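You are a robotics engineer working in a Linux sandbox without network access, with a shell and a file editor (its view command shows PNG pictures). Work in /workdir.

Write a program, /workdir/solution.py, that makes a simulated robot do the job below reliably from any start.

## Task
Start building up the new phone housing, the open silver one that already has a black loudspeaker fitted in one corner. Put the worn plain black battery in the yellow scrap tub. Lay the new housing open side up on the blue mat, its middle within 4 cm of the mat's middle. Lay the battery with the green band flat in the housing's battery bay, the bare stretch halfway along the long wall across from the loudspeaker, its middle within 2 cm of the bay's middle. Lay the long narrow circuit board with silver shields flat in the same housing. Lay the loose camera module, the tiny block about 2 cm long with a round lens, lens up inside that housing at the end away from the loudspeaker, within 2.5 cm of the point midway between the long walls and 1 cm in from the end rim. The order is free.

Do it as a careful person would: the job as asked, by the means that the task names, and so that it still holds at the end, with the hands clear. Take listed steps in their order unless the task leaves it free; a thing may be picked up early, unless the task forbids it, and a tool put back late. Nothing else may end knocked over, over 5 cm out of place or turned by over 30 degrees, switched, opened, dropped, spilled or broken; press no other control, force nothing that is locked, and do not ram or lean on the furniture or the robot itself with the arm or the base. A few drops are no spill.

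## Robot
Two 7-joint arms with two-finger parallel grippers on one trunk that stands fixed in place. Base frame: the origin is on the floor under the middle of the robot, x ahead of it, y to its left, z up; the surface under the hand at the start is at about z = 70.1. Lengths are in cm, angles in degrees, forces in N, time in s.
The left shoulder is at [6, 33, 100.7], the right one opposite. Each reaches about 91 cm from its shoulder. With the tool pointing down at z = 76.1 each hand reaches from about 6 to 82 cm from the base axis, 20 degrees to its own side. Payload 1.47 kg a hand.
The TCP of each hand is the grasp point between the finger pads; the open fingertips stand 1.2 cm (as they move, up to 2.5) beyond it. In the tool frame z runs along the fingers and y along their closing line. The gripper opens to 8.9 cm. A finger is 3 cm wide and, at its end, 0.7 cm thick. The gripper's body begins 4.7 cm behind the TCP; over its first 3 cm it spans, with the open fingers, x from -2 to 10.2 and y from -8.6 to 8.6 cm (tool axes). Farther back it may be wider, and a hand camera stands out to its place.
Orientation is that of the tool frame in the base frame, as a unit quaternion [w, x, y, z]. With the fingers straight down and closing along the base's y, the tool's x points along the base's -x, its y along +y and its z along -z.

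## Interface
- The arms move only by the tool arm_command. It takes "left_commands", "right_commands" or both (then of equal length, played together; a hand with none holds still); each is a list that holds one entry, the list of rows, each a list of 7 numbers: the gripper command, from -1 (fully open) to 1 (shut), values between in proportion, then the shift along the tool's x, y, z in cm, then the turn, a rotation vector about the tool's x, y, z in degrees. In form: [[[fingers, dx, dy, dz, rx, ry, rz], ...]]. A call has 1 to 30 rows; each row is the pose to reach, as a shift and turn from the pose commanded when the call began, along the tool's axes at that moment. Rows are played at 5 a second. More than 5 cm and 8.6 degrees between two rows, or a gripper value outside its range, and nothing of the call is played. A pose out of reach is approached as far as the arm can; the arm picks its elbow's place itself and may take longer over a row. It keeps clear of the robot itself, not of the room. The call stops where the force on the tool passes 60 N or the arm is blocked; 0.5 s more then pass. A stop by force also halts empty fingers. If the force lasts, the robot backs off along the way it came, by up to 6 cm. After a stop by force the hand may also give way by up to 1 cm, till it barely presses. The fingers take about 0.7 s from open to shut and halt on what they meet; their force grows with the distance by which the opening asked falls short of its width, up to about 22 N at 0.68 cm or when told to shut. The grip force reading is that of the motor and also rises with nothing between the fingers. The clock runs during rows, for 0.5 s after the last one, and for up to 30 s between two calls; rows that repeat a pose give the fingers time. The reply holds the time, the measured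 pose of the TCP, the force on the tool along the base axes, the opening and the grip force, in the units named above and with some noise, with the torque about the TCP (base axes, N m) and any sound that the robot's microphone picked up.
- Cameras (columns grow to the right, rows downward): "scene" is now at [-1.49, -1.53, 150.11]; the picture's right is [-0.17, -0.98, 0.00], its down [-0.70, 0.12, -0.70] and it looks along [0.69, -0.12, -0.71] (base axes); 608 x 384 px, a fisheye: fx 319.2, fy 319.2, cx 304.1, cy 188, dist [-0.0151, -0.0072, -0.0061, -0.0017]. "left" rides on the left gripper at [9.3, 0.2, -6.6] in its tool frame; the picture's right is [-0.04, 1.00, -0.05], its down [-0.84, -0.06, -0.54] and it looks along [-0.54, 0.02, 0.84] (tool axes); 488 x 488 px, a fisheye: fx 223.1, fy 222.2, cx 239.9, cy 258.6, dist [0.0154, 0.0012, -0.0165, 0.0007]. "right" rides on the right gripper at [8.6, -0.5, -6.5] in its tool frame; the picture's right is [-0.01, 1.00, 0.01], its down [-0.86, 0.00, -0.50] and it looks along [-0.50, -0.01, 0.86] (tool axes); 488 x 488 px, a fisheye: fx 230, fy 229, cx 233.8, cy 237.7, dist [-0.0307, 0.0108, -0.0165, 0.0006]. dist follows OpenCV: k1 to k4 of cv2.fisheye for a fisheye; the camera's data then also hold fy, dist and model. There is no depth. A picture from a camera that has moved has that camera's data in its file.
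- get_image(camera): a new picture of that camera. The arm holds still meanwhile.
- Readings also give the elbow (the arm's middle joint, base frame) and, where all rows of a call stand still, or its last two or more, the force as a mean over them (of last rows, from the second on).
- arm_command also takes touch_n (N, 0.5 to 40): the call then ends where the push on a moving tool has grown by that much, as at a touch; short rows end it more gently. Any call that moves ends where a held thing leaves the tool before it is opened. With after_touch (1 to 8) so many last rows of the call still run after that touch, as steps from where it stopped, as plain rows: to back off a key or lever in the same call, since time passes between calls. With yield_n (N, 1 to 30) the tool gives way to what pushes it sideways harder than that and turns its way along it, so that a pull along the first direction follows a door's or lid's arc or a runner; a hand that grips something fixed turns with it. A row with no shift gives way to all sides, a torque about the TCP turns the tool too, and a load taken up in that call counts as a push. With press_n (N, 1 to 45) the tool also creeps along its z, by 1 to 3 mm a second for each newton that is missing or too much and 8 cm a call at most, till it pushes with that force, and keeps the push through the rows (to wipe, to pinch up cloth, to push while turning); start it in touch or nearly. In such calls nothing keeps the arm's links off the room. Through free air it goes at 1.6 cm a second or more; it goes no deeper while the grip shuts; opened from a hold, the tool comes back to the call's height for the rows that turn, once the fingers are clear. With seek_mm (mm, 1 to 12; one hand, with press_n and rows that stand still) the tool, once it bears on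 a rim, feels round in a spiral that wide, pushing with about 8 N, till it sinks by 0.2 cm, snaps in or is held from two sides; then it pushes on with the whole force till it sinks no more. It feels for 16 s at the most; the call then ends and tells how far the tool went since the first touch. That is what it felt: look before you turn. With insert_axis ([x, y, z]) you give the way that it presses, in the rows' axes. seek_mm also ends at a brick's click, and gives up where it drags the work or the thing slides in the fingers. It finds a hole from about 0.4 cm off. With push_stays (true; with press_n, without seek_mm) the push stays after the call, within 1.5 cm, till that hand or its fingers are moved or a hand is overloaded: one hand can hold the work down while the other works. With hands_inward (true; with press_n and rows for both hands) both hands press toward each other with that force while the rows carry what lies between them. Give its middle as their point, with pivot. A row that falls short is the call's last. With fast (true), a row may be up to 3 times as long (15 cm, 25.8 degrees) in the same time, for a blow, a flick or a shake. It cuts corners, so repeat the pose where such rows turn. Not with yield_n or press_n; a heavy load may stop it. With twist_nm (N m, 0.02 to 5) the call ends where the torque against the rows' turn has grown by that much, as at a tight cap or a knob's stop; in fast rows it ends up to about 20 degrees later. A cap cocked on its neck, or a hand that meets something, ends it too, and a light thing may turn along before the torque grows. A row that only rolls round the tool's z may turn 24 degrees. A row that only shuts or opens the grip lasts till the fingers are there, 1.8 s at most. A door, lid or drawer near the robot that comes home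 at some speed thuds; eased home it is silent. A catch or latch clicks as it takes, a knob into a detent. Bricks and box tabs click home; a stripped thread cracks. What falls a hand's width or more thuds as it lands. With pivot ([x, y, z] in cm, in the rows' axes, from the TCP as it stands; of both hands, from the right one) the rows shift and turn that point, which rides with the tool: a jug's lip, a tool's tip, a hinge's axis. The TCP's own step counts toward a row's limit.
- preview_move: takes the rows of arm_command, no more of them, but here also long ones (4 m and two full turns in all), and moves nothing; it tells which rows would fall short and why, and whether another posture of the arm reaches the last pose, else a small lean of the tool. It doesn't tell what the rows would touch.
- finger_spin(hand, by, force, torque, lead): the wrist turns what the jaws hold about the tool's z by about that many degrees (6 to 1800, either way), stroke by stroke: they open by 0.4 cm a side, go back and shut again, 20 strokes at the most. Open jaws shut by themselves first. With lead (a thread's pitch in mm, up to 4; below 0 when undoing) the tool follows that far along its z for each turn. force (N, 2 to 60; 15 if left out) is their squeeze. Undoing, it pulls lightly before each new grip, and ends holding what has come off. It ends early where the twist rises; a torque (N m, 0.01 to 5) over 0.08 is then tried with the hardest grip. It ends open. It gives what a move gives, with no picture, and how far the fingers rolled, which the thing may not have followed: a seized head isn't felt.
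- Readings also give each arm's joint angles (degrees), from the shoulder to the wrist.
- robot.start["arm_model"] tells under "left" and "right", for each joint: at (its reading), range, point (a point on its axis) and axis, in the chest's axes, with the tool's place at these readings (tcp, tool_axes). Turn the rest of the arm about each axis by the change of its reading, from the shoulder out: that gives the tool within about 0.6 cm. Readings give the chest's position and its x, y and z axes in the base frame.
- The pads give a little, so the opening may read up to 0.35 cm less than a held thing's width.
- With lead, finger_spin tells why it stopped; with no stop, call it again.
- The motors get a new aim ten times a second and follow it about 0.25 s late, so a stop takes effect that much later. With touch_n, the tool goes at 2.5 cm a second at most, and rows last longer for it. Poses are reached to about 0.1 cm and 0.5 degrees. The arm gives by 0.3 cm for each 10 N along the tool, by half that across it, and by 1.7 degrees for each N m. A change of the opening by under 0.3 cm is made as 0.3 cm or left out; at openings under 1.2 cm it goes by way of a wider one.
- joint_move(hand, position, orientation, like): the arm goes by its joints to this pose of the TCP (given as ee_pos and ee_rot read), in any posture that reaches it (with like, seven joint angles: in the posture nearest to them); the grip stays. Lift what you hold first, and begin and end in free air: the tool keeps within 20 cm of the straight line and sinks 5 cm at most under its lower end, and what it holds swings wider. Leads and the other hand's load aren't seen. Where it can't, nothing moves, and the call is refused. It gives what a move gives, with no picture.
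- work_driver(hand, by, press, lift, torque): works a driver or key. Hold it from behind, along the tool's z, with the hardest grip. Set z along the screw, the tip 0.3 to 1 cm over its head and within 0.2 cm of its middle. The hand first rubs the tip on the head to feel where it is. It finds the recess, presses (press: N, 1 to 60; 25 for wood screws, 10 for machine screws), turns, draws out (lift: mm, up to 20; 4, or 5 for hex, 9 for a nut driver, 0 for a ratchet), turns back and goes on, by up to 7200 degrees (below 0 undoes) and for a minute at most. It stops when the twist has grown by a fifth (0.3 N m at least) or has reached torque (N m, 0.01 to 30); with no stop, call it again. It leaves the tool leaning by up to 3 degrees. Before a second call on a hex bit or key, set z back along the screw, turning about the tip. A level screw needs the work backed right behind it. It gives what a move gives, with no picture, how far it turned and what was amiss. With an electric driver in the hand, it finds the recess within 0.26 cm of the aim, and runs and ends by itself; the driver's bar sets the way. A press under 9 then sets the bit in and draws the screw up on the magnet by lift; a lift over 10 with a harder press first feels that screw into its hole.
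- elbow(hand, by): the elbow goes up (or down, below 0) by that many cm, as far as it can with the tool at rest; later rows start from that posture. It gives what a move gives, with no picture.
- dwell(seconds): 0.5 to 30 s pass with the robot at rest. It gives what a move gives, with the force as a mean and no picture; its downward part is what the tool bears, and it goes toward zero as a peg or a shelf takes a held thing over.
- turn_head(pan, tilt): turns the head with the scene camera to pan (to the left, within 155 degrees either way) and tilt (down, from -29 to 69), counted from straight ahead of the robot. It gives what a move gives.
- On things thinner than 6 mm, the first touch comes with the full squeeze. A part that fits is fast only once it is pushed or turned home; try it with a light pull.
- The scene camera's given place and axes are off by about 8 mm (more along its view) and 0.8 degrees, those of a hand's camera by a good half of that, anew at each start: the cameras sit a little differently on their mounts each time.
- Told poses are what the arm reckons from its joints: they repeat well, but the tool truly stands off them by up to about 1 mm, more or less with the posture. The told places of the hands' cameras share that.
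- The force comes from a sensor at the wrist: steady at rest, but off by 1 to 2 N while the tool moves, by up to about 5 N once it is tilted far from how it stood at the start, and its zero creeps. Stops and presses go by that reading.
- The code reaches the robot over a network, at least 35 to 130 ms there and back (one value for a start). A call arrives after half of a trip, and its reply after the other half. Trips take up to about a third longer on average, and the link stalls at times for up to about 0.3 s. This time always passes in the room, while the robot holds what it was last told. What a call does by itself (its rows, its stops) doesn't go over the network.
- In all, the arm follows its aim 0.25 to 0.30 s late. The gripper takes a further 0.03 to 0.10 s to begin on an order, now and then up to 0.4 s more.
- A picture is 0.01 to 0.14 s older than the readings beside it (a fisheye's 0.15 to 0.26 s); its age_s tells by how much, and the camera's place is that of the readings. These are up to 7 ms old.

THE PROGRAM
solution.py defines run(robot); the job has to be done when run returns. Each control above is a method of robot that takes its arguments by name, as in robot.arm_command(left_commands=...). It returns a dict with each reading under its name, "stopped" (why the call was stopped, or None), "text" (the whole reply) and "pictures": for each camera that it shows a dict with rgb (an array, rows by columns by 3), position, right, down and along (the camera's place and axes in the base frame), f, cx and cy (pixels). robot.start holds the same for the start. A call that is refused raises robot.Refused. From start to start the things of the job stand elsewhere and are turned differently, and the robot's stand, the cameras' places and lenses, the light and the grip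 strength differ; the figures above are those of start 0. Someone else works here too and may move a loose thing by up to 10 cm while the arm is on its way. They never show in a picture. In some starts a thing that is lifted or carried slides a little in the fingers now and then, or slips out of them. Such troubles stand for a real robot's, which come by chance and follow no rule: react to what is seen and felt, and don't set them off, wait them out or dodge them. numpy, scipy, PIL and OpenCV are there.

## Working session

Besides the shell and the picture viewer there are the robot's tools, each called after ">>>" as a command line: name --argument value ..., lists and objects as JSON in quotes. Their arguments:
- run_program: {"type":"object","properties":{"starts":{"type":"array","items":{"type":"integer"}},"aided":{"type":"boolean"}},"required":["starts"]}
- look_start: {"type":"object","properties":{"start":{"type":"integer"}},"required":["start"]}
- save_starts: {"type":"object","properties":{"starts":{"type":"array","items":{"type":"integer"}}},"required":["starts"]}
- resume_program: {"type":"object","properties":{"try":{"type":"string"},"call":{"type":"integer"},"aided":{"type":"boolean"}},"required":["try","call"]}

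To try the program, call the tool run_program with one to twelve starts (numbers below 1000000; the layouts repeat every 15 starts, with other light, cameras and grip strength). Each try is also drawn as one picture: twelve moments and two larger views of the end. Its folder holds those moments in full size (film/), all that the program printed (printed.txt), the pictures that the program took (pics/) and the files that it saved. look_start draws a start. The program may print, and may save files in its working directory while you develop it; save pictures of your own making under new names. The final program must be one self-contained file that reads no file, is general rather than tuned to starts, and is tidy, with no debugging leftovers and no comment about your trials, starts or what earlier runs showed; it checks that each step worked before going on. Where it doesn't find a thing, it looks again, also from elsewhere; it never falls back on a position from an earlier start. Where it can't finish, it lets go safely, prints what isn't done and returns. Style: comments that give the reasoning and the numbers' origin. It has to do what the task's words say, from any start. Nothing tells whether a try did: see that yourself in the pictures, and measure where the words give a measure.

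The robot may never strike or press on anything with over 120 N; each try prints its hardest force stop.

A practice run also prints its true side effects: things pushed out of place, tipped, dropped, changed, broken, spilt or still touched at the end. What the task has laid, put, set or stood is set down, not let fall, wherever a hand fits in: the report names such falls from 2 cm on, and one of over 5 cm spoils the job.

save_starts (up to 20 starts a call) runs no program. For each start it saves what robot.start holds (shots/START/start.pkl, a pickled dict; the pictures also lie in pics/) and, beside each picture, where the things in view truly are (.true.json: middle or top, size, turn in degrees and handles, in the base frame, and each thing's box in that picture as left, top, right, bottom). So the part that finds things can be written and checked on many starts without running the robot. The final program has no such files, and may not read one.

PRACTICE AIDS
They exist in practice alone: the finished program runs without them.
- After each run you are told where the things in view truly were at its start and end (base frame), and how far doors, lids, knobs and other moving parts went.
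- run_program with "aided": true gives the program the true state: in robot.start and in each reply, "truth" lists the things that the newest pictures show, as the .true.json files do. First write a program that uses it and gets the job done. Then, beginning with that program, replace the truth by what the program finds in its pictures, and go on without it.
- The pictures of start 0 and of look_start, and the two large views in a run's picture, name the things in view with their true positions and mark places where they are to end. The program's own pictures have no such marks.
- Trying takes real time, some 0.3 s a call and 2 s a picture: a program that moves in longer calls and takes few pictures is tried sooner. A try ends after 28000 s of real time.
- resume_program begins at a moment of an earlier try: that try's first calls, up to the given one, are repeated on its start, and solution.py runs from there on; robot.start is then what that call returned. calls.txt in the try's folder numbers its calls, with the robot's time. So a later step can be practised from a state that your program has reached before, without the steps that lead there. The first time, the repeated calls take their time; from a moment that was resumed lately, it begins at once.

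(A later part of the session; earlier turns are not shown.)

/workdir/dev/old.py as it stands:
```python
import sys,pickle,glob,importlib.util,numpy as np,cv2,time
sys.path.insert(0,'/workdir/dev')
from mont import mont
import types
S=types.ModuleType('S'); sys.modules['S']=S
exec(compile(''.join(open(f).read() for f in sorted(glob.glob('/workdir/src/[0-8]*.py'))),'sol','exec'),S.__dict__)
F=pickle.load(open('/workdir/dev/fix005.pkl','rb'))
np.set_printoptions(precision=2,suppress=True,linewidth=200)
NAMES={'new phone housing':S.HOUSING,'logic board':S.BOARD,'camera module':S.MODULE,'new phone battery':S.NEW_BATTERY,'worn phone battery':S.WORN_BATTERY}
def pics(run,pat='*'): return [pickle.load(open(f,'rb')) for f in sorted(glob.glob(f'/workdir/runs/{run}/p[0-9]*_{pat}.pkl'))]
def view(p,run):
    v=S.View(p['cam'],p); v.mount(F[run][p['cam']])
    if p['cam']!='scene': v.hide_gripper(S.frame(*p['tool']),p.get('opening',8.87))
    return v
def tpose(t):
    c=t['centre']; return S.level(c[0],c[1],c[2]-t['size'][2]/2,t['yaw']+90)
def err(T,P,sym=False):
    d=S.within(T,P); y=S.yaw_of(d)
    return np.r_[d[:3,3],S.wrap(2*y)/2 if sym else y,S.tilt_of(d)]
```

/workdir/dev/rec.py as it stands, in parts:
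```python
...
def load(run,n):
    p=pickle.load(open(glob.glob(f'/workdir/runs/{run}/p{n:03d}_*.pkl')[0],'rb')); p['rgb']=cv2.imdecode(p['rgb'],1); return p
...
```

```bash
cd /workdir; sed -n 322,466p src/30_job.py; cd dev; python3 tr.py 027_start170 150 330; tail -60 ../runs/027_start170/log.txt | cut -c1-200 | grep -v '\. arm'
```

```text
                if not found:
                    break
                if apart(found[0][0], lead) < 1.5:  # else look again: from aside it seems too wide
                    self.tub, *self.tub_size = found[0]
                    return
                lead = found[0][0]
        raise Lost("the yellow tub isn't to be found")

    # .............................................................................. judging

    def lies_right(self, part, pose):
        if part is WORN_BATTERY:
            corners = apply(pose, list(product((-5, 5), (-2.1, 2.1), (0,))))
            return inside(corners, self.tub, *self.tub_size).all() and corners[:, 2].max() < self.bench + 3
        if part is HOUSING:  # 4 cm are allowed; 1 cm is kept for the error of the mat's middle
            return apart(pose, self.mat) < 3 and tilt_of(pose) < 3
        local = within(self.housing, pose)
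        flat = 12 if part is BOARD else 6  # the board's head lies on a screw boss, at 5 degrees
        if not self.in_housing(part) or self.crowds(part, pose) or tilt_of(local) > flat or local[2, 3] > 0.45:
            return False
        if part is MODULE:  # 2.5 cm and 2 cm are allowed, less a margin for measuring
            return apart(local, level(*MODULE_SPOT)) < 2.3
        return part is BOARD or apart(local, level(*BAY)) < 1.7

    def crowds(self, part, pose):
        """Whether a part lies on a fitting or on an earlier part, or in the way of a later one."""
        housing, covered = self.housing, footprint(part, pose, inset=0.08)
        for other in SLOTS:
            places = [self.seen[other]] if self.in_housing(other) else []
            if not places or other not in laid_before(part):
                places.append(slots(other, housing)[0])
            if other is not part and all(overlap(covered, footprint(other, place)) for place in places):
                return True
        return overlap(covered, [rectangle(housing, *box) for box in WALLS + FITTINGS])

    def has_room(self, part, pose, grip):
        """Whether both fingers would come down clear of the housing's walls and of what is in it."""
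        if part not in SLOTS:
            return True
        middle, edge = pose @ level(grip.u, grip.v), grip.width / 2
        fingers = [rectangle(middle, -1.4, 1.4, side * (edge - 0.1), side * (edge + 0.9)) for side in (1, -1)]
        taken = [rectangle(self.housing, *box) for box in WALLS + FITTINGS]
        for other in filter(self.in_housing, set(SLOTS) - {part}):
            taken += footprint(other, self.seen[other])
        return not overlap(fingers, taken)

    def hems_in(self, part, pose):
        """Whether a part lies on the mat too near the housing for a finger to get between them."""
        return not (all(self.has_room(part, pose, grip) for grip in part.grips)
                    or overlap(footprint(part, pose, inset=0.25), footprint(HOUSING, self.housing)))

    def in_housing(self, part):
        return (part in SLOTS and part in self.seen
                and inside(place_of(self.seen[part]), self.housing, HOUSING.length, HOUSING.width))

    # ............................................................................. handling

    def plan(self, pose, goals, grips):
        """The easiest (arm, grip, tool in the part's frame, goal) that reaches both ends.
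        Leaning the hand gains up to 12 cm of reach, but holds a thin part by less of the pads."""
        best, least = None, np.inf
        for (rank, grip), flip, lean, arm in product(enumerate(grips), (0, 180), (0, *range(10, 41, 5)), self.arms):
            hold = holding(grip, flip, lean)
            effort = 12 * rank + lean + max(arm.strain(raised(pose @ hold, up)) for up in (0, 7))
            if effort < least:
                for goal in goals:
                    total = (effort + max(arm.strain(raised(goal @ hold, up)) for up in (0, 7))
                             + apart(goal, goals[0]) + 2 * tilt_of(goal))
                    if total < least:
                        best, least = (arm, grip, hold, goal), total
        return best

    def pick(self, part, pose, arm, grip, hold):
        """The parts are 2 to 7 mm thick and the fingertips are rounded, so the open fingers first
        touch what the part lies on, and close while they bear lightly on that."""
        wide, snug = min(grip.width + (0.8 if part is BOARD else 1.1), WIDEST), grip.width + 0.35

        def tips_at(height, opening):  # over the part's underside; the tips come forward as they close
            return pose @ level(0, 0, height) @ hold @ level(0, 0, fingertip(grip.width) - fingertip(opening))

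        self.travel(arm, tips_at(2, wide), wide)
        self.close = None
        unloaded = arm.moment
        blocked = arm.feel(tips_at(2, wide)) > 0.3
        if not blocked:
            view = arm.picture()
            fits = (fit(look, [view], pose, LYING) for look in (part, part.outline))
            if not any(score > 0.6 * SURE[part] and apart(now, pose) < 0.5 for score, now in fits):
                raise Setback(f"{part.name} is no longer where it was seen")
            height = arm.feel(tips_at(0, wide), beyond=0.3)
            arm.move(tips_at(height + 0.05, snug))
            arm.set_opening(snug)  # takes a finger off a neighbour or a ridge that it has landed on
            blocked = arm.feel(tips_at(-0.55, snug)) - 0.55 > part.height + 0.25
        arm.move(raised(arm.tool, -0.25))  # the arm gives: about 6 N, whose moment tells which finger bears
        self.trouble.grips.add(grip)
        self.trouble.away += arm.tool[:3, 1] * ((arm.moment - unloaded) @ arm.tool[:3, 0])
        if blocked:
            raise Setback(f"a finger met something beside {part.name}")
        # Bearing any harder, a closing finger drags the hand off the middle and climbs the part's edge.
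        arm.move(arm.tool @ level(0, 0, fingertip(snug) - fingertip(grip.width) - 0.1))
        if not arm.squeeze(grip.width):
            arm.set_opening(wide)
            raise Setback(f"the fingers didn't close on {part.name} alone")
        self.load = Load(arm, part, grip, hold, pose, (arm.picture(), arm.tool @ np.linalg.inv(hold)))

    def check_load(self):
        load = self.load
        if load is None:
            return
        self.seen[load.part] = self.grounded(load.pose)
        if load.arm.lost_hold:
            self.load, load.arm.held = None, 0.0
            raise Setback(f"{load.part.name} slipped out of the fingers")

    def carrying_height(self, pose, goal):
        """Carried low, a part that slips comes to no harm: just over the 3 cm of the tool case
        and the small pots, and over the tub's rim only where it comes near that."""
        way = np.linspace(place_of(pose), place_of(goal), 30)
        by_tub = self.tub is not None and inside(way, self.tub, *np.add(self.tub_size, 12)).any()
        droop = 0.05 * max(tilt_of(pose), tilt_of(goal))  # of the lower finger, 3 cm from the middle
        return max(self.bench + (TUB_HEIGHT + 0.75 if by_tub else 3.7), goal[2, 3] + 0.8) + droop

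    def carry(self, goal, height):
        """Takes the load over `goal` with its underside at `height`."""
        load = self.load
        try:
            if abs(height - load.pose[2, 3]) > 0.3:
                load.arm.move(raised(load.arm.tool, height - load.pose[2, 3]), stride=1)
                self.check_load()
            load.arm.move(raised(goal, height - goal[2, 3]) @ load.hold, stride=2)
        finally:
            self.check_load()

    def look_at_load(self, view):
        """Allows for the load having slid along the pads or swung between them."""
        load = self.load
        along, across = turn(load.grip.yaw * UP).T[:2]
        pivot = np.array([load.grip.u, load.grip.v, load.part.height / 2])
        freedom = np.array([[*along, 0, 0, 0], [*np.cross(pivot, across), *across]])
        starts = [load.pose @ frame(pivot + slid * along, turn(swung * across)) @ level(*-pivot)
                  for slid, swung in product((0, -0.7, 0.7), (0, -8, 8))]
        # A dark part's edges hardly show over the housing, but its print and its chips do.
        look = replace(load.part, photo=load.photo)
        score, pose = max((fit(look, [view], start, freedom) for start in starts), key=by_score)
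        slid, swung = apart(pose, load.pose), tilt_of(within(load.pose, pose))
f-0.06 f0.07 
175 module F <-5.11 14.45 0.13 y-113.3> <-5.14 14.45 -0.00 y-114.0> 0 modu G(-0.46)  f-0.01 f-0.01 f0.40 f0.20 
213 module T <5.04 -0.00 0.14 y-90.9> <5.08 -0.07 0.10 y-90.0> 0 
222 board F <6.18 28.83 -0.26 y-117.4> <6.12 28.86 -0.30 y-117.0> 0 boar G(0.3) [' t25.0>'] f-0.06 f-0.03 f0.50 f-0.08 f0.00 
256 module T <5.05 -0.00 0.11 y-91.2> <5.08 -0.07 0.10 y-90.0> 0 
256 board T <2.33 -1.59 0.20 y0.6> <2.32 -1.67 0.20 y1.0> 5 
266 battery F <11.02 24.17 -0.21 y90.6> <10.99 24.04 -0.30 y91.0> 0 batt G(0) [' t20.0>'] f0.00 f0.03 f0.56 f-0.09 f-0.14 ! left hand out of reach, approached as  
302 module T <5.04 -0.01 0.15 y-90.9> <5.08 -0.07 0.10 y-90.0> 0 
302 module T <5.04 -0.01 0.15 y-90.9> <5.08 -0.07 0.10 y-90.0> 0 
302 board T <2.33 -1.57 0.22 y0.5> <2.32 -1.67 0.20 y1.0> 5 
302 battery T <-1.11 0.99 0.12 y-179.8 t5.5> <-1.14 0.94 0.30 y180.0> 4 
312  worn battery -> <65.12 -37.70 71.64 y-11.0>  ERR [-0.08 -0.01 -0.01] yaw 0.0 truetilt 0 ! left hand out of reach, approached as  
323 module T <5.04 -0.01 0.16 y-90.9> <5.08 -0.07 0.10 y-90.0> 0 
323 module T <5.04 -0.01 0.16 y-90.9> <5.08 -0.07 0.10 y-90.0> 0 
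323 board T <2.33 -1.57 0.23 y0.6> <2.32 -1.67 0.20 y1.0> 5 
323 module T <5.04 -0.01 0.16 y-90.9> <5.08 -0.07 0.10 y-90.0> 0 
323 module T <5.04 -0.01 0.16 y-90.9> <5.08 -0.07 0.10 y-90.0> 0 
323 board T <2.33 -1.57 0.23 y0.6> <2.32 -1.67 0.20 y1.0> 5 
323 battery T <-1.11 0.99 0.12 y-179.8 t5.6> <-1.14 0.94 0.30 y180.0> 4 o8.89  Done: all five parts we|
323 485.6    fit new housing/o [v70 v71 v72] 4 -> [0.96 <50.94 5.42 71.52 y-79.0 t0.0>] moved 0.00 ERR [ 0.05 -0.18 -0.03] yaw 0.0 truetilt 0
323 485.6    fit new housing/o [v70 v71 v72] 6 -> [0.96 <50.94 5.40 71.52 y-79.0 t0.4>] moved 0.01 ERR [ 0.07 -0.18 -0.03] yaw 0.0 truetilt 0
323 485.6 = locate  new housing -> <50.94 5.41 71.52 y-79.0 t0.0> (0.3s) ERR [ 0.05 -0.18 -0.03] yaw 0.0 truetilt 0
323 485.6 = lies_right  new housing <50.94 5.41 71.52 y-79.0 t0.0> -> True (0.0s) 
323 485.6    fit new battery/o [v70 v71 v72] 3 -> [0.63 <52.20 8.63 71.64 y101.2 t0.0>] moved 2.00 ERR [ 1.72 -0.74 -0.21] yaw 0.2 truetilt 4
323 485.6    fit new battery/o [v70 v71 v72] 4 -> [0.63 <52.17 8.54 71.87 y101.2 t0.0>] moved 1.90 ERR [ 1.63 -0.7   0.02] yaw 0.2 truetilt 4
323 485.6    fit new battery/o [v70 v71 v72] 6 -> [0.56 <52.62 8.71 71.18 y103.3 t45.9>] moved 0.48 ERR [ 1.72 -1.17 -0.67] yaw 2.3 truetilt 4
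323 485.6    fit new battery [v70 v71 v72] 3 -> [0.79 <51.69 6.70 71.64 y101.2 t0.0>] moved 0.01 ERR [-0.08  0.12 -0.21] yaw 0.2 truetilt 4
323 485.6    fit new battery [v70 v71 v72] 4 -> [0.80 <51.70 6.70 71.63 y101.2 t0.0>] moved 0.01 ERR [-0.08  0.12 -0.22] yaw 0.2 truetilt 4
323 485.6    fit new battery [v70 v71 v72] 6 -> [0.80 <51.70 6.69 71.64 y101.2 t5.6>] moved 0.01 ERR [-0.09  0.12 -0.21] yaw 0.2 truetilt 4
323 485.6 = locate  new battery -> <51.70 6.69 71.64 y101.2 t5.6> (0.4s) ERR [-0.09  0.12 -0.21] yaw 0.2 truetilt 4
323 485.6    fit camera module/o [v70 v71 v72] 3 -> [0.15 <51.93 0.51 71.68 y-176.7 t0.0>] moved 0.06 ERR [ 0.07 -0.02  0.03] yaw -7.7 truetilt 0
323 485.6    fit camera module [v70 v71 v72] 3 -> [0.91 <51.89 0.47 71.68 y-169.8 t0.0>] moved 0.00 ERR [0.11 0.01 0.03] yaw -0.8 truetilt 0
323 485.6    fit camera module [v70 v71 v72] 4 -> [0.91 <51.89 0.47 71.68 y-169.8 t0.0>] moved 0.00 ERR [0.11 0.01 0.03] yaw -0.8 truetilt 0
323 485.6    fit new housing/o [v70 v71 v72] 3 -> [0.96 <50.94 5.41 71.52 y-79.0 t0.0>] moved 0.00 ERR [ 0.05 -0.18 -0.03] yaw 0.0 truetilt 0
323 485.6    fit new housing/o [v70 v71 v72] 4 -> [0.96 <50.94 5.42 71.52 y-79.0 t0.0>] moved 0.00 ERR [ 0.05 -0.18 -0.03] yaw 0.0 truetilt 0
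323 485.6    fit new housing/o [v70 v71 v72] 6 -> [0.96 <50.94 5.40 71.52 y-79.0 t0.4>] moved 0.01 ERR [ 0.07 -0.18 -0.03] yaw 0.0 truetilt 0
323 485.6 = locate  new housing -> <50.94 5.41 71.52 y-79.0 t0.0> (0.3s) ERR [ 0.05 -0.18 -0.03] yaw 0.0 truetilt 0
323 485.6 = lies_right  new housing <50.94 5.41 71.52 y-79.0 t0.0> -> True (0.0s) 
323 485.6    fit camera module/o [v70 v71 v72] 3 -> [0.15 <51.93 0.51 71.68 y-176.7 t0.0>] moved 0.06 ERR [ 0.07 -0.02  0.03] yaw -7.7 truetilt 0
323 485.6    fit camera module [v70 v71 v72] 3 -> [0.91 <51.89 0.47 71.68 y-169.8 t0.0>] moved 0.00 ERR [0.11 0.01 0.03] yaw -0.8 truetilt 0
323 485.6    fit camera module [v70 v71 v72] 4 -> [0.91 <51.89 0.47 71.68 y-169.8 t0.0>] moved 0.00 ERR [0.11 0.01 0.03] yaw -0.8 truetilt 0
323 485.6 = locate  camera module -> <51.89 0.47 71.68 y-169.8 t0.0> (0.1s) ERR [0.11 0.01 0.03] yaw -0.8 truetilt 0
323 485.6 = lies_right camera module True local <5.04 -0.01 0.16 y-90.9 t0.0> true <5.08 -0.07 0.10 y-90.0 t0.0> 0
323 485.6    fit circuit board/o [v70 v71 v72] 3 -> [0.58 <49.20 2.46 71.75 y-79.0 t0.0>] moved 0.74 ERR [ 0.28 -0.78 -0.  ] yaw -1.0 truetilt 5
323 485.6    fit circuit board/o [v70 v71 v72] 4 -> [0.62 <49.34 2.51 72.24 y-78.7 t0.0>] moved 0.60 ERR [ 0.26 -0.63  0.49] yaw -0.7 truetilt 5
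323 485.6    fit circuit board/o [v70 v71 v72] 6 -> [0.62 <49.38 2.60 72.17 y-76.6 t7.5>] moved 0.10 ERR [ 0.18 -0.57  0.42] yaw 1.4 truetilt 5
323 485.6    fit circuit board [v70 v71 v72] 3 -> [0.67 <49.84 2.83 71.75 y-78.4 t0.0>] moved 0.00 ERR [ 0.06 -0.08 -0.  ] yaw -0.4 truetilt 5
323 485.6    fit circuit board [v70 v71 v72] 4 -> [0.67 <49.84 2.83 71.75 y-78.4 t0.0>] moved 0.00 ERR [ 0.06 -0.08 -0.  ] yaw -0.4 truetilt 5
323 485.6    fit circuit board [v70 v71 v72] 6 -> [0.63 <49.83 2.83 71.75 y-78.4 t5.1>] moved 0.01 ERR [ 0.05 -0.09 -0.  ] yaw -0.4 truetilt 5
323 485.6    fit new housing/o [v70 v71 v72] 3 -> [0.96 <50.94 5.41 71.52 y-79.0 t0.0>] moved 0.00 ERR [ 0.05 -0.18 -0.03] yaw 0.0 truetilt 0
323 485.6    fit new housing/o [v70 v71 v72] 4 -> [0.96 <50.94 5.42 71.52 y-79.0 t0.0>] moved 0.00 ERR [ 0.05 -0.18 -0.03] yaw 0.0 truetilt 0
323 485.6    fit new housing/o [v70 v71 v72] 6 -> [0.96 <50.94 5.40 71.52 y-79.0 t0.4>] moved 0.01 ERR [ 0.07 -0.18 -0.03] yaw 0.0 truetilt 0
323 485.6 = locate  new housing -> <50.94 5.41 71.52 y-79.0 t0.0> (0.3s) ERR [ 0.05 -0.18 -0.03] yaw 0.0 truetilt 0
323 485.6 = lies_right  new housing <50.94 5.41 71.52 y-79.0 t0.0> -> True (0.0s) 
323 485.6    fit circuit board/o [v70 v71 v72] 3 -> [0.58 <49.20 2.46 71.75 y-79.0 t0.0>] moved 0.74 ERR [ 0.28 -0.78 -0.  ] yaw -1.0 truetilt 5
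323 485.6    fit circuit board/o [v70 v71 v72] 4 -> [0.62 <49.34 2.51 72.24 y-78.7 t0.0>] moved 0.60 ERR [ 0.26 -0.63  0.49] yaw -0.7 truetilt 5
323 485.6    fit circuit board/o [v70 v71 v72] 6 -> [0.62 <49.38 2.60 72.17 y-76.6 t7.5>] moved 0.10 ERR [ 0.18 -0.57  0.42] yaw 1.4 truetilt 5
323 485.6    fit circuit board [v70 v71 v72] 3 -> [0.67 <49.84 2.83 71.75 y-78.4 t0.0>] moved 0.00 ERR [ 0.06 -0.08 -0.  ] yaw -0.4 truetilt 5
323 485.6    fit circuit board [v70 v71 v72] 4 -> [0.67 <49.84 2.83 71.75 y-78.4 t0.0>] moved 0.00 ERR [ 0.06 -0.08 -0.  ] yaw -0.4 truetilt 5
323 485.6    fit circuit board [v70 v71 v72] 6 -> [0.63 <49.83 2.83 71.75 y-78.4 t5.1>] moved 0.01 ERR [ 0.05 -0.09 -0.  ] yaw -0.4 truetilt 5
323 485.6 = locate  circuit board -> <49.84 2.83 71.75 y-78.4 t0.0> (0.9s) ERR [ 0.06 -0.08 -0.  ] yaw -0.4 truetilt 5
323 485.6    fit camera module/o [v70 v71 v72] 3 -> [0.15 <51.93 0.51 71.68 y-176.7 t0.0>] moved 0.06 ERR [ 0.07 -0.02  0.03] yaw -7.7 truetilt 0
323 485.6    fit camera module [v70 v71 v72] 3 -> [0.91 <51.89 0.47 71.68 y-169.8 t0.0>] moved 0.00 ERR [0.11 0.01 0.03] yaw -0.8 truetilt 0
323 485.6    fit camera module [v70 v71 v72] 4 -> [0.91 <51.89 0.47 71.68 y-169.8 t0.0>] moved 0.00 ERR [0.11 0.01 0.03] yaw -0.8 truetilt 0
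323 485.6    fit new housing/o [v70 v71 v72] 3 -> [0.96 <50.94 5.41 71.52 y-79.0 t0.0>] moved 0.00 ERR [ 0.05 -0.18 -0.03] yaw 0.0 truetilt 0
323 485.6    fit new housing/o [v70 v71 v72] 4 -> [0.96 <50.94 5.42 71.52 y-79.0 t0.0>] moved 0.00 ERR [ 0.05 -0.18 -0.03] yaw 0.0 truetilt 0
323 485.6    fit new housing/o [v70 v71 v72] 6 -> [0.96 <50.94 5.40 71.52 y-79.0 t0.4>] moved 0.01 ERR [ 0.07 -0.18 -0.03] yaw 0.0 truetilt 0
323 485.6 = locate  new housing -> <50.94 5.41 71.52 y-79.0 t0.0> (0.3s) ERR [ 0.05 -0.18 -0.03] yaw 0.0 truetilt 0
323 485.6 = lies_right  new housing <50.94 5.41 71.52 y-79.0 t0.0> -> True (0.0s) 
323 485.6    fit camera module/o [v70 v71 v72] 3 -> [0.15 <51.93 0.51 71.68 y-176.7 t0.0>] moved 0.06 ERR [ 0.07 -0.02  0.03] yaw -7.7 truetilt 0
323 485.6    fit camera module [v70 v71 v72] 3 -> [0.91 <51.89 0.47 71.68 y-169.8 t0.0>] moved 0.00 ERR [0.11 0.01 0.03] yaw -0.8 truetilt 0
323 485.6    fit camera module [v70 v71 v72] 4 -> [0.91 <51.89 0.47 71.68 y-169.8 t0.0>] moved 0.00 ERR [0.11 0.01 0.03] yaw -0.8 truetilt 0
323 485.6 = locate  camera module -> <51.89 0.47 71.68 y-169.8 t0.0> (0.1s) ERR [0.11 0.01 0.03] yaw -0.8 truetilt 0
323 485.6 = lies_right camera module True local <5.04 -0.01 0.16 y-90.9 t0.0> true <5.08 -0.07 0.10 y-90.0 t0.0> 0
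323 485.6 = lies_right circuit board True local <2.33 -1.57 0.23 y0.6 t0.0> true <2.32 -1.67 0.20 y1.0 t0.0> 5
323 485.6 = lies_right new battery True local <-1.11 0.99 0.12 y-179.8 t5.6> true <-1.14 0.94 0.30 y180.0 t0.0> 4
324 494.8 PRINT Done: all five parts were seen in their places.
324 494.8 END pics 73 cpu 57.06 {blue silicone mat:{name:blue silicone mat centre:[51.40 5.50 71.50] size:[45.50 30.00 0.50] yaw:-95.00 tilt:0 foot_top_z:[71.30 71.80]} scrap tub:{name:scrap tub top:[
```

```bash
cd /workdir/dev; cat top.py rec.py; sed -n 1,402p ../src/10_vision.py | grep -n "Part(\|Patch\|Grip(" | head -40
```

```text
# top.py cols size_cm cell  run:n,n@name ...  -> rectified top views around true pose of a thing
from rec import *
KEY={'h':'new phone housing','b':'logic board','m':'camera module','n':'new phone battery','w':'worn phone battery'}
ims=[];lab=[]
L,W=map(float,sys.argv[2].split('x'))
for a in sys.argv[4:]:
    a,k=a.split('@'); r,ns=a.split(':')
    for n in ns.split(','):
        v=V(r,int(n)); T=tpose(v.p['truth'][KEY[k]])
        ims.append(v.sample(S.apply(T,S.Sheet(L,W,float(sys.argv[3]),0.2).points))[0][::-1,:,::-1].clip(0,255).astype(np.uint8).copy()); lab.append(r+':'+n)
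mont(ims,int(sys.argv[1]),'/workdir/view/a.png',1.0,lab)
from old import *
import os
def load(run,n):
    p=pickle.load(open(glob.glob(f'/workdir/runs/{run}/p{n:03d}_*.pkl')[0],'rb')); p['rgb']=cv2.imdecode(p['rgb'],1); return p
import functools
@functools.lru_cache(None)
def cast(run,cam):
    if cam=='scene': return None
    p=pickle.load(open(sorted(glob.glob(f'/workdir/runs/{run}/p[0-9]*_{cam}.pkl'))[0],'rb')); return S.colour_cast(cv2.imdecode(p['rgb'],1).astype(np.float32))
def V(run,n):
    p=load(run,n); v=S.View(p['cam'],p,cast(run,p['cam'])); v.p=p; v.n=n
    if p['cam']!='scene':
        f=f'/workdir/runs/{run}/mounts.pkl'
        if os.path.exists(f): v.mount(pickle.load(open(f,'rb'))[p['cam']])
        v.tool=S.frame(*p['tool']); v.hide_gripper(v.tool,p['opening'])
    return v
if __name__=='__main__':  # rec.py cols scale run:n,n ...
    ims=[];lab=[]
    for a in sys.argv[3:]:
        r,ns=a.split(':')
        for n in ns.split(','): ims.append(load(r,int(n))['rgb'][:,:,::-1].copy()); lab.append(r+':'+n)
    mont(ims,int(sys.argv[1]),'/workdir/view/a.png',float(sys.argv[2]),lab)
103:class Patch:
146:HOUSING = Part("the new housing", 15.8, 7.8, 0.7, 0.16, (
147:    Patch(-7.9, 7.9, -3.9, 3.9, 0.66, 0.66, PALE, 0.9),      # rim; the walls mirror what is round them
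149:    Patch(5.95, 7.45, -3.4, -2.05, 0.06, 0.08, BLACK),       # camera seat
150:    Patch(6.25, 7.25, -3.2, -2.2, 0.08, 0.1, PALE, 0.5),     # its ring
151:    Patch(-7.7, -6.4, -0.75, 3.15, 0.06, 0.25, BLACK),       # charging board
152:    Patch(-7.6, -6.4, -0.65, 0.85, 0.3, 0.4, GREY),
153:    Patch(-7.65, -6.6, 2.35, 3.1, 0.3, 0.4, GREY),
154:    Patch(-3.2, -2.6, -2.9, -2.35, 0.3, 0.4, BLACK),         # loudspeaker
155:    Patch(-4.4, -3.15, -3.55, -2.25, 0.06, 0.4, BLACK),
156:    Patch(-7.6, -4.35, -3.55, -1.44, 0.06, 0.4, BLACK),
157:    Patch(-6.2, -4.68, -3.38, -1.7, 0.45, 0.45, PALE),
158:    Patch(-7.4, 7.4, 3.6, 3.68, 0.5, 0.6, BLACK),            # dark lining of the walls
159:    Patch(-7.4, 7.4, -3.68, -3.6, 0.5, 0.6, BLACK),
160:    Patch(-7.85, -7.7, -3.4, 3.4, 0.1, 0.5, BLACK),
161:    Patch(-7.7, -6.45, 3.42, 3.65, 0.1, 0.45, BLACK),
162:    Patch(5.8, 7.5, 3.48, 3.65, 0.1, 0.45, BLACK),
163:    Patch(5.8, 7.5, -3.65, -3.48, 0.1, 0.45, BLACK),
164:    Patch(7.4, 7.75, -3.5, 3.5, 0.1, 0.45, BLACK),
165:), tuple(Grip(u, 0, 0, 7.8) for u in (-0.5, 2, -3)))
167:BOARD = Part("the circuit board", 10.0, 3.5, 0.25, 0.11, (
168:    Patch(-5.0, 5.0, -1.75, 0.03, 0.0, 0.1, BLACK),          # long strip
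169:    Patch(3.6, 5.0, -1.75, 1.75, 0.0, 0.1, BLACK),           # head, which makes it an L
171:    Patch(-4.85, -4.55, -1.5, -0.2, 0.2, 0.2, GREY),         # gold connectors
172:    Patch(3.27, 3.55, -1.5, -0.25, 0.2, 0.2, GREY),
173:    Patch(3.87, 4.18, -1.55, 1.55, 0.2, 0.2, GREY),
174:    Patch(-4.45, -2.0, -1.65, -0.07, 0.25, 0.25, PALE),      # shields
175:    Patch(-1.72, -0.1, -1.65, -0.07, 0.25, 0.25, GREY),
176:    Patch(0.2, 3.05, -1.65, -0.07, 0.25, 0.25, PALE),
177:), tuple(Grip(u, -0.87, 0, 1.8) for u in (0.3, -3, 1.7)))
179:MODULE = Part("the camera module", 1.85, 0.95, 0.55, 0.07, (
180:    Patch(0.0, 0.88, -0.28, 0.28, 0.0, 0.15, BLACK),         # flat cable
181:    Patch(-0.92, 0.0, -0.46, 0.46, 0.0, 0.42, PALE),         # block
183:    Patch(-0.76, -0.16, -0.3, 0.3, 0.42, 0.53, BLACK, 0.3),  # lens
184:), (Grip(-0.46, 0, 0, 0.92), Grip(-1.3, 0, 0, 0.92), Grip(0.4, 0, 0, 0.92)))
186:CELL_BODY = (Patch(-5.0, 5.0, -2.1, 2.1, 0.0, 0.35, BLACK),)
187:CELL_GRIPS = tuple(Grip(u, 0, 0, 4.2) for u in (0, -2.8, 2.8))
188:GREEN_BAND = Patch(2.8, 4.25, -2.1, 2.1, 0.35, 0.35, GREY)
189:NEW_BATTERY = Part("the new battery", 10.0, 4.2, 0.35, 0.2, CELL_BODY, (GREEN_BAND,), CELL_GRIPS)
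190:WORN_BATTERY = Part("the worn battery", 10.0, 4.2, 0.35, 0.2, CELL_BODY, (), CELL_GRIPS)
```

```bash
cd /workdir; cat src/10_vision.py
```

```text
"""Starts the build of a phone: scraps the worn battery, lays the new housing on the mat and
lays the camera module, the circuit board and the new battery into it.

The parts have only 2 to 4 mm of play in the housing, so the program first calibrates the hand
cameras on the bench itself and feels the mat's height. Each part is then found by fitting a
small drawing of it to the pictures, and is moved in a loop of "look, move it, look again"
until it is seen where it belongs.

Lengths are in cm and angles in degrees. A pose is a 4 x 4 matrix in the base frame. A part's
own frame has its origin in the middle of its underside, u along it and v across it.
"""
from contextlib import suppress
from dataclasses import dataclass, replace
from itertools import cycle, islice, product

import cv2
import numpy as np
from scipy.optimize import least_squares
from scipy.spatial.transform import Rotation

UP = np.array([0.0, 0.0, 1.0])


# ---------------------------------------------------------------------------------- geometry

def wrap(angle):
    return (angle + 180) % 360 - 180


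def bearing(vector):
    return np.degrees(np.arctan2(vector[1], vector[0]))


def turn(vector):
    return Rotation.from_rotvec(vector, degrees=True).as_matrix()


def step_toward(vector, length):
    return turn(bearing(vector) * UP) @ [length, 0, 0]


def frame(position, rotation):
    pose = np.eye(4)
    pose[:3, :3], pose[:3, 3] = rotation, position
    return pose


def level(x, y, z=0.0, yaw=0.0):
    return frame([x, y, z], turn(yaw * UP))


def place_of(pose):
    return pose[:3, 3].copy()


def yaw_of(pose):
    return bearing(pose[:, 0])


def tilt_of(pose):
    return np.degrees(np.arccos(np.clip(pose[2, 2], -1, 1)))


def levelled(pose, by=180):
    """The pose with its tilt lessened by up to this angle."""
    axis = np.cross(pose[:3, 2], UP)
    lessen = turn(axis / max(np.linalg.norm(axis), 1e-9) * min(by, tilt_of(pose)))
    return frame(place_of(pose), lessen @ pose[:3, :3])


def apply(pose, points):
    return np.asarray(points) @ pose[:3, :3].T + pose[:3, 3]


def within(outer, pose):
    """The pose as seen from the frame `outer`."""
    return np.linalg.inv(outer) @ pose


def apart(a, b):
    return np.hypot(*(a[:2, 3] - b[:2, 3]))


def alike(a, b):
    """Whether two poses differ by no more than a nudge."""
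    return apart(a, b) < 0.8 and abs(yaw_of(within(a, b))) < 10


class Sheet:
    """A grid on a plane of a frame. Pictures sampled on it are true-to-scale top views."""

    def __init__(self, length, width, cell, height=0.0):
        self.cell, self.height = cell, height
        self.u, self.v = (cell * np.arange(-round(size / 2 / cell), round(size / 2 / cell) + 1)
                          for size in (length, width))
        u, v = np.meshgrid(self.u, self.v)
        self.points = np.dstack([u, v, np.full_like(u, height)])


# ------------------------------------------------------------------------------------- parts

@dataclass(frozen=True)
class Patch:
    """A box in a part's drawing. Only which side of an edge is darker matters."""
    u0: float
    u1: float
    v0: float
    v1: float
    foot: float
    top: float
    shade: float
    radius: float = 0.0  # of its corners


@dataclass(frozen=True)
class Grip:
    """Where the fingers' middle goes, their turn against the part, and the width they meet."""
    u: float
    v: float
    yaw: float
    width: float


@dataclass(frozen=True)
class Part:
    name: str
    length: float
    width: float
    height: float
    cell: float  # grid step for searching: about half the finest detail that tells it apart
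    body: tuple
    details: tuple
    grips: tuple
    on_blue: bool = False  # whether the drawing shows how blue things are, not how bright
    photo: tuple = ()      # (view, pose) of an earlier picture that stands in for the drawing

    @property
    def outline(self):
        """The part as it shows against the blue mat, whatever the glare and whatever lies in it."""
        return replace(self, body=tuple(replace(patch, shade=BLACK) for patch in self.body), details=(), on_blue=True)


# All sizes below are measured on rectified close-ups of the parts.
BLACK, GREY, PALE = 50, 105, 150

HOUSING = Part("the new housing", 15.8, 7.8, 0.7, 0.16, (
    Patch(-7.9, 7.9, -3.9, 3.9, 0.66, 0.66, PALE, 0.9),      # rim; the walls mirror what is round them
), (
    Patch(5.95, 7.45, -3.4, -2.05, 0.06, 0.08, BLACK),       # camera seat
    Patch(6.25, 7.25, -3.2, -2.2, 0.08, 0.1, PALE, 0.5),     # its ring
    Patch(-7.7, -6.4, -0.75, 3.15, 0.06, 0.25, BLACK),       # charging board
    Patch(-7.6, -6.4, -0.65, 0.85, 0.3, 0.4, GREY),
    Patch(-7.65, -6.6, 2.35, 3.1, 0.3, 0.4, GREY),
    Patch(-3.2, -2.6, -2.9, -2.35, 0.3, 0.4, BLACK),         # loudspeaker
    Patch(-4.4, -3.15, -3.55, -2.25, 0.06, 0.4, BLACK),
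    Patch(-7.6, -4.35, -3.55, -1.44, 0.06, 0.4, BLACK),
    Patch(-6.2, -4.68, -3.38, -1.7, 0.45, 0.45, PALE),
    Patch(-7.4, 7.4, 3.6, 3.68, 0.5, 0.6, BLACK),            # dark lining of the walls
    Patch(-7.4, 7.4, -3.68, -3.6, 0.5, 0.6, BLACK),
    Patch(-7.85, -7.7, -3.4, 3.4, 0.1, 0.5, BLACK),
    Patch(-7.7, -6.45, 3.42, 3.65, 0.1, 0.45, BLACK),
    Patch(5.8, 7.5, 3.48, 3.65, 0.1, 0.45, BLACK),
    Patch(5.8, 7.5, -3.65, -3.48, 0.1, 0.45, BLACK),
    Patch(7.4, 7.75, -3.5, 3.5, 0.1, 0.45, BLACK),
), tuple(Grip(u, 0, 0, 7.8) for u in (-0.5, 2, -3)))

BOARD = Part("the circuit board", 10.0, 3.5, 0.25, 0.11, (
    Patch(-5.0, 5.0, -1.75, 0.03, 0.0, 0.1, BLACK),          # long strip
    Patch(3.6, 5.0, -1.75, 1.75, 0.0, 0.1, BLACK),           # head, which makes it an L
), (
    Patch(-4.85, -4.55, -1.5, -0.2, 0.2, 0.2, GREY),         # gold connectors
    Patch(3.27, 3.55, -1.5, -0.25, 0.2, 0.2, GREY),
    Patch(3.87, 4.18, -1.55, 1.55, 0.2, 0.2, GREY),
    Patch(-4.45, -2.0, -1.65, -0.07, 0.25, 0.25, PALE),      # shields
    Patch(-1.72, -0.1, -1.65, -0.07, 0.25, 0.25, GREY),
    Patch(0.2, 3.05, -1.65, -0.07, 0.25, 0.25, PALE),
), tuple(Grip(u, -0.87, 0, 1.8) for u in (0.3, -3, 1.7)))

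MODULE = Part("the camera module", 1.85, 0.95, 0.55, 0.07, (
    Patch(0.0, 0.88, -0.28, 0.28, 0.0, 0.15, BLACK),         # flat cable
    Patch(-0.92, 0.0, -0.46, 0.46, 0.0, 0.42, PALE),         # block
), (
    Patch(-0.76, -0.16, -0.3, 0.3, 0.42, 0.53, BLACK, 0.3),  # lens
), (Grip(-0.46, 0, 0, 0.92), Grip(-1.3, 0, 0, 0.92), Grip(0.4, 0, 0, 0.92)))

CELL_BODY = (Patch(-5.0, 5.0, -2.1, 2.1, 0.0, 0.35, BLACK),)
CELL_GRIPS = tuple(Grip(u, 0, 0, 4.2) for u in (0, -2.8, 2.8))
GREEN_BAND = Patch(2.8, 4.25, -2.1, 2.1, 0.35, 0.35, GREY)
NEW_BATTERY = Part("the new battery", 10.0, 4.2, 0.35, 0.2, CELL_BODY, (GREEN_BAND,), CELL_GRIPS)
WORN_BATTERY = Part("the worn battery", 10.0, 4.2, 0.35, 0.2, CELL_BODY, (), CELL_GRIPS)


# ------------------------------------------------------------------------------------ vision

def fingertip(opening):
    """How far the fingertips stand beyond the TCP: they swing on 5.5 cm links, from 1.2 cm
    when wide open to 2.5 cm when nearly shut (measured by touching the mat)."""
    return np.sqrt(5.47 ** 2 - ((opening - 1.75) / 2) ** 2) - 2.95


def colour_cast(rgb):
    """A camera's gain in each channel, taking the bench and the other pale things as grey."""
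    brightest = rgb.max(axis=2)
    pale = rgb[(rgb.min(axis=2) > 0.65 * brightest) & (brightest > 70) & (brightest < 250)]
    return np.median(pale / pale.mean(axis=1, keepdims=True), axis=0) if len(pale) else np.ones(3, np.float32)


class View:
    """A fisheye picture and where it was taken from."""
    RIM = 1.35  # rad; the distortion polynomial isn't to be trusted beyond the picture's edge

    def __init__(self, camera, picture, cast=None):
        self.camera = camera
        rgb = np.ascontiguousarray(picture["rgb"], np.float32)
        self.cast = colour_cast(rgb) if cast is None else cast
        self.rgb = np.minimum(rgb / self.cast, np.float32(255 / self.cast.max()))  # glare stays white
        # In the brightest channel the blue mat is as light as the white bench.
        self.grey = self.rgb.max(axis=2)
        self.blue = 0.7 * (self.rgb[..., 2] - self.rgb[..., 0])  # about 100 on the mat, 0 on greys
        self.focal = np.array([picture["f"], picture["fy"]])
        self.centre = np.array([picture["cx"], picture["cy"]])
        self.distortion = np.r_[np.asarray(picture["dist"])[::-1], 1.0]
        axes = np.column_stack([picture["right"], picture["down"], picture["along"]])
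        self.told = frame(picture["position"], Rotation.from_matrix(axes).as_matrix())
        self.pose = self.told
        self.clear = np.ones(self.grey.shape, np.float32)

    def mount(self, error):
        """Applies the camera's mounting error: a shift and a turn in its own axes."""
        self.pose = self.told @ frame(error[:3], turn(error[3:]))

    def hide_gripper(self, tool, opening):
        """Masks the black corners, the gripper's body and the fingers (3 cm wide)."""
        pixels = np.dstack(np.meshgrid(*map(np.arange, self.grey.shape[::-1])))
        camera = within(tool, self.pose)
        eye, rays = place_of(camera), self.rays(pixels) @ camera[:3, :3].T
        back = np.maximum(-rays[..., 0], 1e-6)
        enters, leaves = (eye[0] - 1.7) / back, (eye[0] + 1.7) / back
        passes_tips = (fingertip(opening) + 0.2 - eye[2]) / np.maximum(rays[..., 2], 1e-6)
        first, last = (np.abs(eye[1] + rays[..., 1] * t) for t in (enters, np.minimum(leaves, passes_tips)))
        thickness = np.where(eye[2] + rays[..., 2] * enters > -1.7, 1.6, 5)  # pad, or its links
        fingers = (enters < passes_tips) & (last > opening / 2 - 0.1) & (first < opening / 2 + thickness)
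        body = back > 2.5 * rays[..., 2]
        corners = np.linalg.norm(pixels - self.centre, axis=2) > 0.475 * len(pixels)
        self.clear = (~(fingers | body | corners)).astype(np.float32)

    def pixels(self, points):
        q = (points - self.pose[:3, 3]) @ self.pose[:3, :3]
        radius = np.maximum(np.hypot(q[..., 0], q[..., 1]), 1e-9)
        angle = np.arctan2(radius, q[..., 2])
        bent = angle * np.polyval(self.distortion, np.minimum(angle, self.RIM) ** 2)
        return q[..., :2] * (bent / radius)[..., None] * self.focal + self.centre

    def rays(self, pixels):
        """Unit rays in the camera's own axes."""
        m = (pixels - self.centre) / self.focal
        angle = bent = np.maximum(np.linalg.norm(m, axis=-1, keepdims=True), 1e-9)
        for _ in range(6):
            angle = bent / np.polyval(self.distortion, np.minimum(angle, self.RIM) ** 2)
        return np.concatenate([m * np.sin(angle) / bent, np.cos(angle)], axis=-1)

    def sample(self, points, layer="rgb"):
        """A layer of the picture at a grid of points, and which of these are in plain view."""
        at = self.pixels(points).astype(np.float32)
        return (cv2.remap(getattr(self, layer), at, None, cv2.INTER_LINEAR),
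                cv2.remap(self.clear, at, None, cv2.INTER_NEAREST))

    def steepness(self, points):
        """Cosine of the angle between the line of sight and the vertical."""
        sight = self.pose[:3, 3] - points
        return (sight[..., 2] / np.linalg.norm(sight, axis=-1)).astype(np.float32)


def square(radius):
    return np.ones((2 * int(radius) + 1,) * 2, np.uint8)


def edges(grey, blur):
    """Edge directions, dark to light. Any step well over 15 grey levels (the grain is a few)
    counts the same, so glare and shadow on the shiny parts matter little."""
    smooth = cv2.GaussianBlur(grey, (0, 0), blur)
    step = np.dstack(np.gradient(smooth)[::-1]) * np.float32(blur * np.sqrt(2 * np.pi))
    return step / np.sqrt(power(step) + 15 ** 2)[..., None]


def power(field):
    return field[..., 0] ** 2 + field[..., 1] ** 2


def seen_edges(part, view, points, blur):
    shades, clear = view.sample(points, "blue" if part.on_blue else "grey")
    return edges(shades, blur), cv2.erode(clear, square(2 * blur))


def drawn_shades(part, sheet, eye):
    """A part's drawing as seen from `eye` (in the part's frame)."""
    shades = np.full(sheet.points.shape[:2], PALE, np.float32)
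    for patch in part.body + part.details:
        for z in np.unique(np.linspace(patch.foot, patch.top, 3)):
            scale = (eye[2] - z) / (eye[2] - sheet.height)
            u, v = eye[0] + (sheet.u - eye[0]) * scale, eye[1] + (sheet.v[:, None] - eye[1]) * scale
            du = np.maximum(patch.u0 - u, u - patch.u1) + patch.radius
            dv = np.maximum(patch.v0 - v, v - patch.v1) + patch.radius
            depth = patch.radius - np.where((du > 0) & (dv > 0), np.hypot(du, dv), np.maximum(du, dv))
            shades += (patch.shade - shades) * np.clip(depth / sheet.cell + 0.5, 0, 1)
    return shades


def drawn_edges(part, sheet, eye, blur):
    """The edges that a part should show, and the band round them in which a picture is compared."""
    if part.photo:  # only what is on the part itself: the background will be another
        view, pose = part.photo
        field, clear = seen_edges(part, view, apply(pose, sheet.points), blur)
        on_part = drawn_shades(part.outline, sheet, eye) < GREY
        return field, clear * cv2.erode(on_part.astype(np.float32), square(2 * blur))
    field = edges(drawn_shades(part, sheet, eye), blur)
    return field, cv2.dilate((power(field) > 0.2).astype(np.float32), square(blur))


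def by_score(match):
    return match[0]


def search(part, views, centre, length, width, count):
    """The likeliest level poses of a part in an area about `centre`, as (score, pose)."""
    blur = 1.3
    sheet = Sheet(length + part.length, width + part.length, part.cell, part.height / 2)
    points = apply(centre, sheet.points)
    field, total = 0, 1e-6
    for view in views:
        seen, clear = seen_edges(part, view, points, blur)
        weight = clear * view.steepness(points) ** 8  # slanted views smear what has height
        field, total = field + seen * weight[..., None], total + weight
    field = field / total[..., None]
    energy = power(field)

    span = np.hypot(part.length, part.width) + 8 * part.cell
    stamp = Sheet(span, span, part.cell, sheet.height)
    drawn, band = drawn_edges(part, stamp, 1e3 * UP, blur)
    middle = (len(stamp.u) // 2,) * 2
    best, best_yaw = np.zeros_like(energy), np.zeros_like(energy)
    # Steps of yaw that leave the part's ends at most one and a half cells off.
    for yaw in np.linspace(0, 360, int(part.length / part.cell), endpoint=False):
        spin = cv2.getRotationMatrix2D(middle, -yaw, 1)
        turned = cv2.warpAffine(drawn, spin, band.shape) @ turn(-yaw * UP)[:2, :2].astype(np.float32)
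        shared = sum(cv2.filter2D(field[..., k], -1, turned[..., k]) for k in (0, 1))
        nearby = cv2.filter2D(energy, -1, cv2.warpAffine(band, spin, band.shape))
        score = 2 * shared / (power(turned).sum() + nearby)
        best_yaw[score > best] = yaw
        best = np.maximum(best, score)

    found = []
    for _ in range(count):
        _, score, _, (column, row) = cv2.minMaxLoc(best)
        found.append((score, centre @ level(sheet.u[column], sheet.v[row], 0, best_yaw[row, column])))
        cv2.circle(best, (column, row), int(1.1 / part.cell), 0, -1)
    return found


# The ways in which a fit may move a part: rows of shift and turn along its u, v and up axes.
FREE = np.eye(6)
LEVEL = FREE[[0, 1, 2, 5]]
LYING = FREE[[0, 1, 5]]


def fit(part, views, pose, freedom):
    """Refines a pose by Gauss-Newton steps on the edge fields, from coarse to fine.
    Gives (score, pose); the score is 1 for a perfect likeness and 0 for none."""
    blur = 1.5
    for cell in part.cell * np.array([1.2, 0.6, 0.35]):
        sheet = Sheet(part.length + 12 * cell, part.width + 12 * cell, cell, part.height / 2)
        models = []
        for view in views:
            eye = place_of(within(pose, view.pose))
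            drawn, band = drawn_edges(part, sheet, eye, blur)
            inside = band > 0
            points = sheet.points[inside]
            # Motion of each point for each freedom, then as it shows on the sheet.
            motion = freedom[:, :3] + np.cross(freedom[:, 3:], points[:, None])
            sight = (points - eye)[:, None]
            shift = motion[..., :2] - motion[..., 2:] * sight[..., :2] / sight[..., 2:]
            slope = np.stack(np.gradient(drawn, cell, axis=(1, 0)), axis=-1)[inside]
            models.append((view, inside, drawn[inside], np.einsum("ncd,nkd->nck", slope, shift)))
        for _ in range(8):
            normal, pull = np.eye(len(freedom)), np.zeros(len(freedom))
            shared = energy = shown = 1e-9
            for view, inside, drawn, jacobian in models:
                seen, clear = seen_edges(part, view, apply(pose, sheet.points), blur)
                use = clear[inside] > 0
                seen, rows = seen[inside][use], jacobian[use].reshape(-1, len(freedom))
                normal += rows.T @ rows
                pull += rows.T @ (drawn[use] - seen).ravel()
                shared += 2 * np.sum(seen * drawn[use])
                energy += power(seen).sum() + power(drawn[use]).sum()
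                shown = max(shown, use.mean())
            step = 1.3 * np.linalg.solve(normal, pull) @ freedom  # real edges are softer than drawn
            travel = np.linalg.norm(step[:3]) + np.linalg.norm(step[3:]) * part.length / 2
            step *= min(1, 3 * cell / max(travel, 1e-9))
            pose = pose @ frame(step[:3], turn(np.degrees(step[3:])))
            if travel < 0.1 * cell:
                break
    return shared / energy * min(1, shown / 0.5), pose
```

```bash
cd /workdir/dev; ls ../runs/027_start170 | tail -30 | tr '\n' ' '; python3 top.py 2 18x10 0.025 027_start170:70,71,72@h 027_start170:53@h; python3 - <<'E'
from rec import *
T=load('027_start170',72)['truth']
for k in ('new phone housing','new phone battery','logic board'): print(T[k])
E
```

```text
p046_left.pkl p047_left.pkl p048_left.pkl p049_left.pkl p050_left.pkl p051_left.pkl p052_left.pkl p053_left.pkl p054_left.pkl p055_left.pkl p056_left.pkl p057_left.pkl p058_right.pkl p059_right.pkl p060_right.pkl p061_right.pkl p062_right.pkl p063_right.pkl p064_left.pkl p065_left.pkl p066_left.pkl p067_right.pkl p068_right.pkl p069_right.pkl p070_left.pkl p071_left.pkl p072_left.pkl pics printed.txt solution.py {'name': 'new phone housing', 'centre': [51.1, 5.5, 71.9], 'size': [7.8, 15.8, 0.7], 'yaw': -169.0, 'tilt': 0, 'foot_top_z': [71.5, 72.2]}
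{'name': 'new phone battery', 'centre': [51.8, 6.8, 72.0], 'size': [4.2, 10.0, 0.3], 'yaw': 11.0, 'tilt': 4, 'foot_top_z': [71.6, 72.3]}
{'name': 'logic board', 'centre': [49.9, 2.9, 71.9], 'size': [3.5, 10.0, 0.3], 'yaw': -168.0, 'tilt': 5, 'foot_top_z': [71.6, 72.2]}
```

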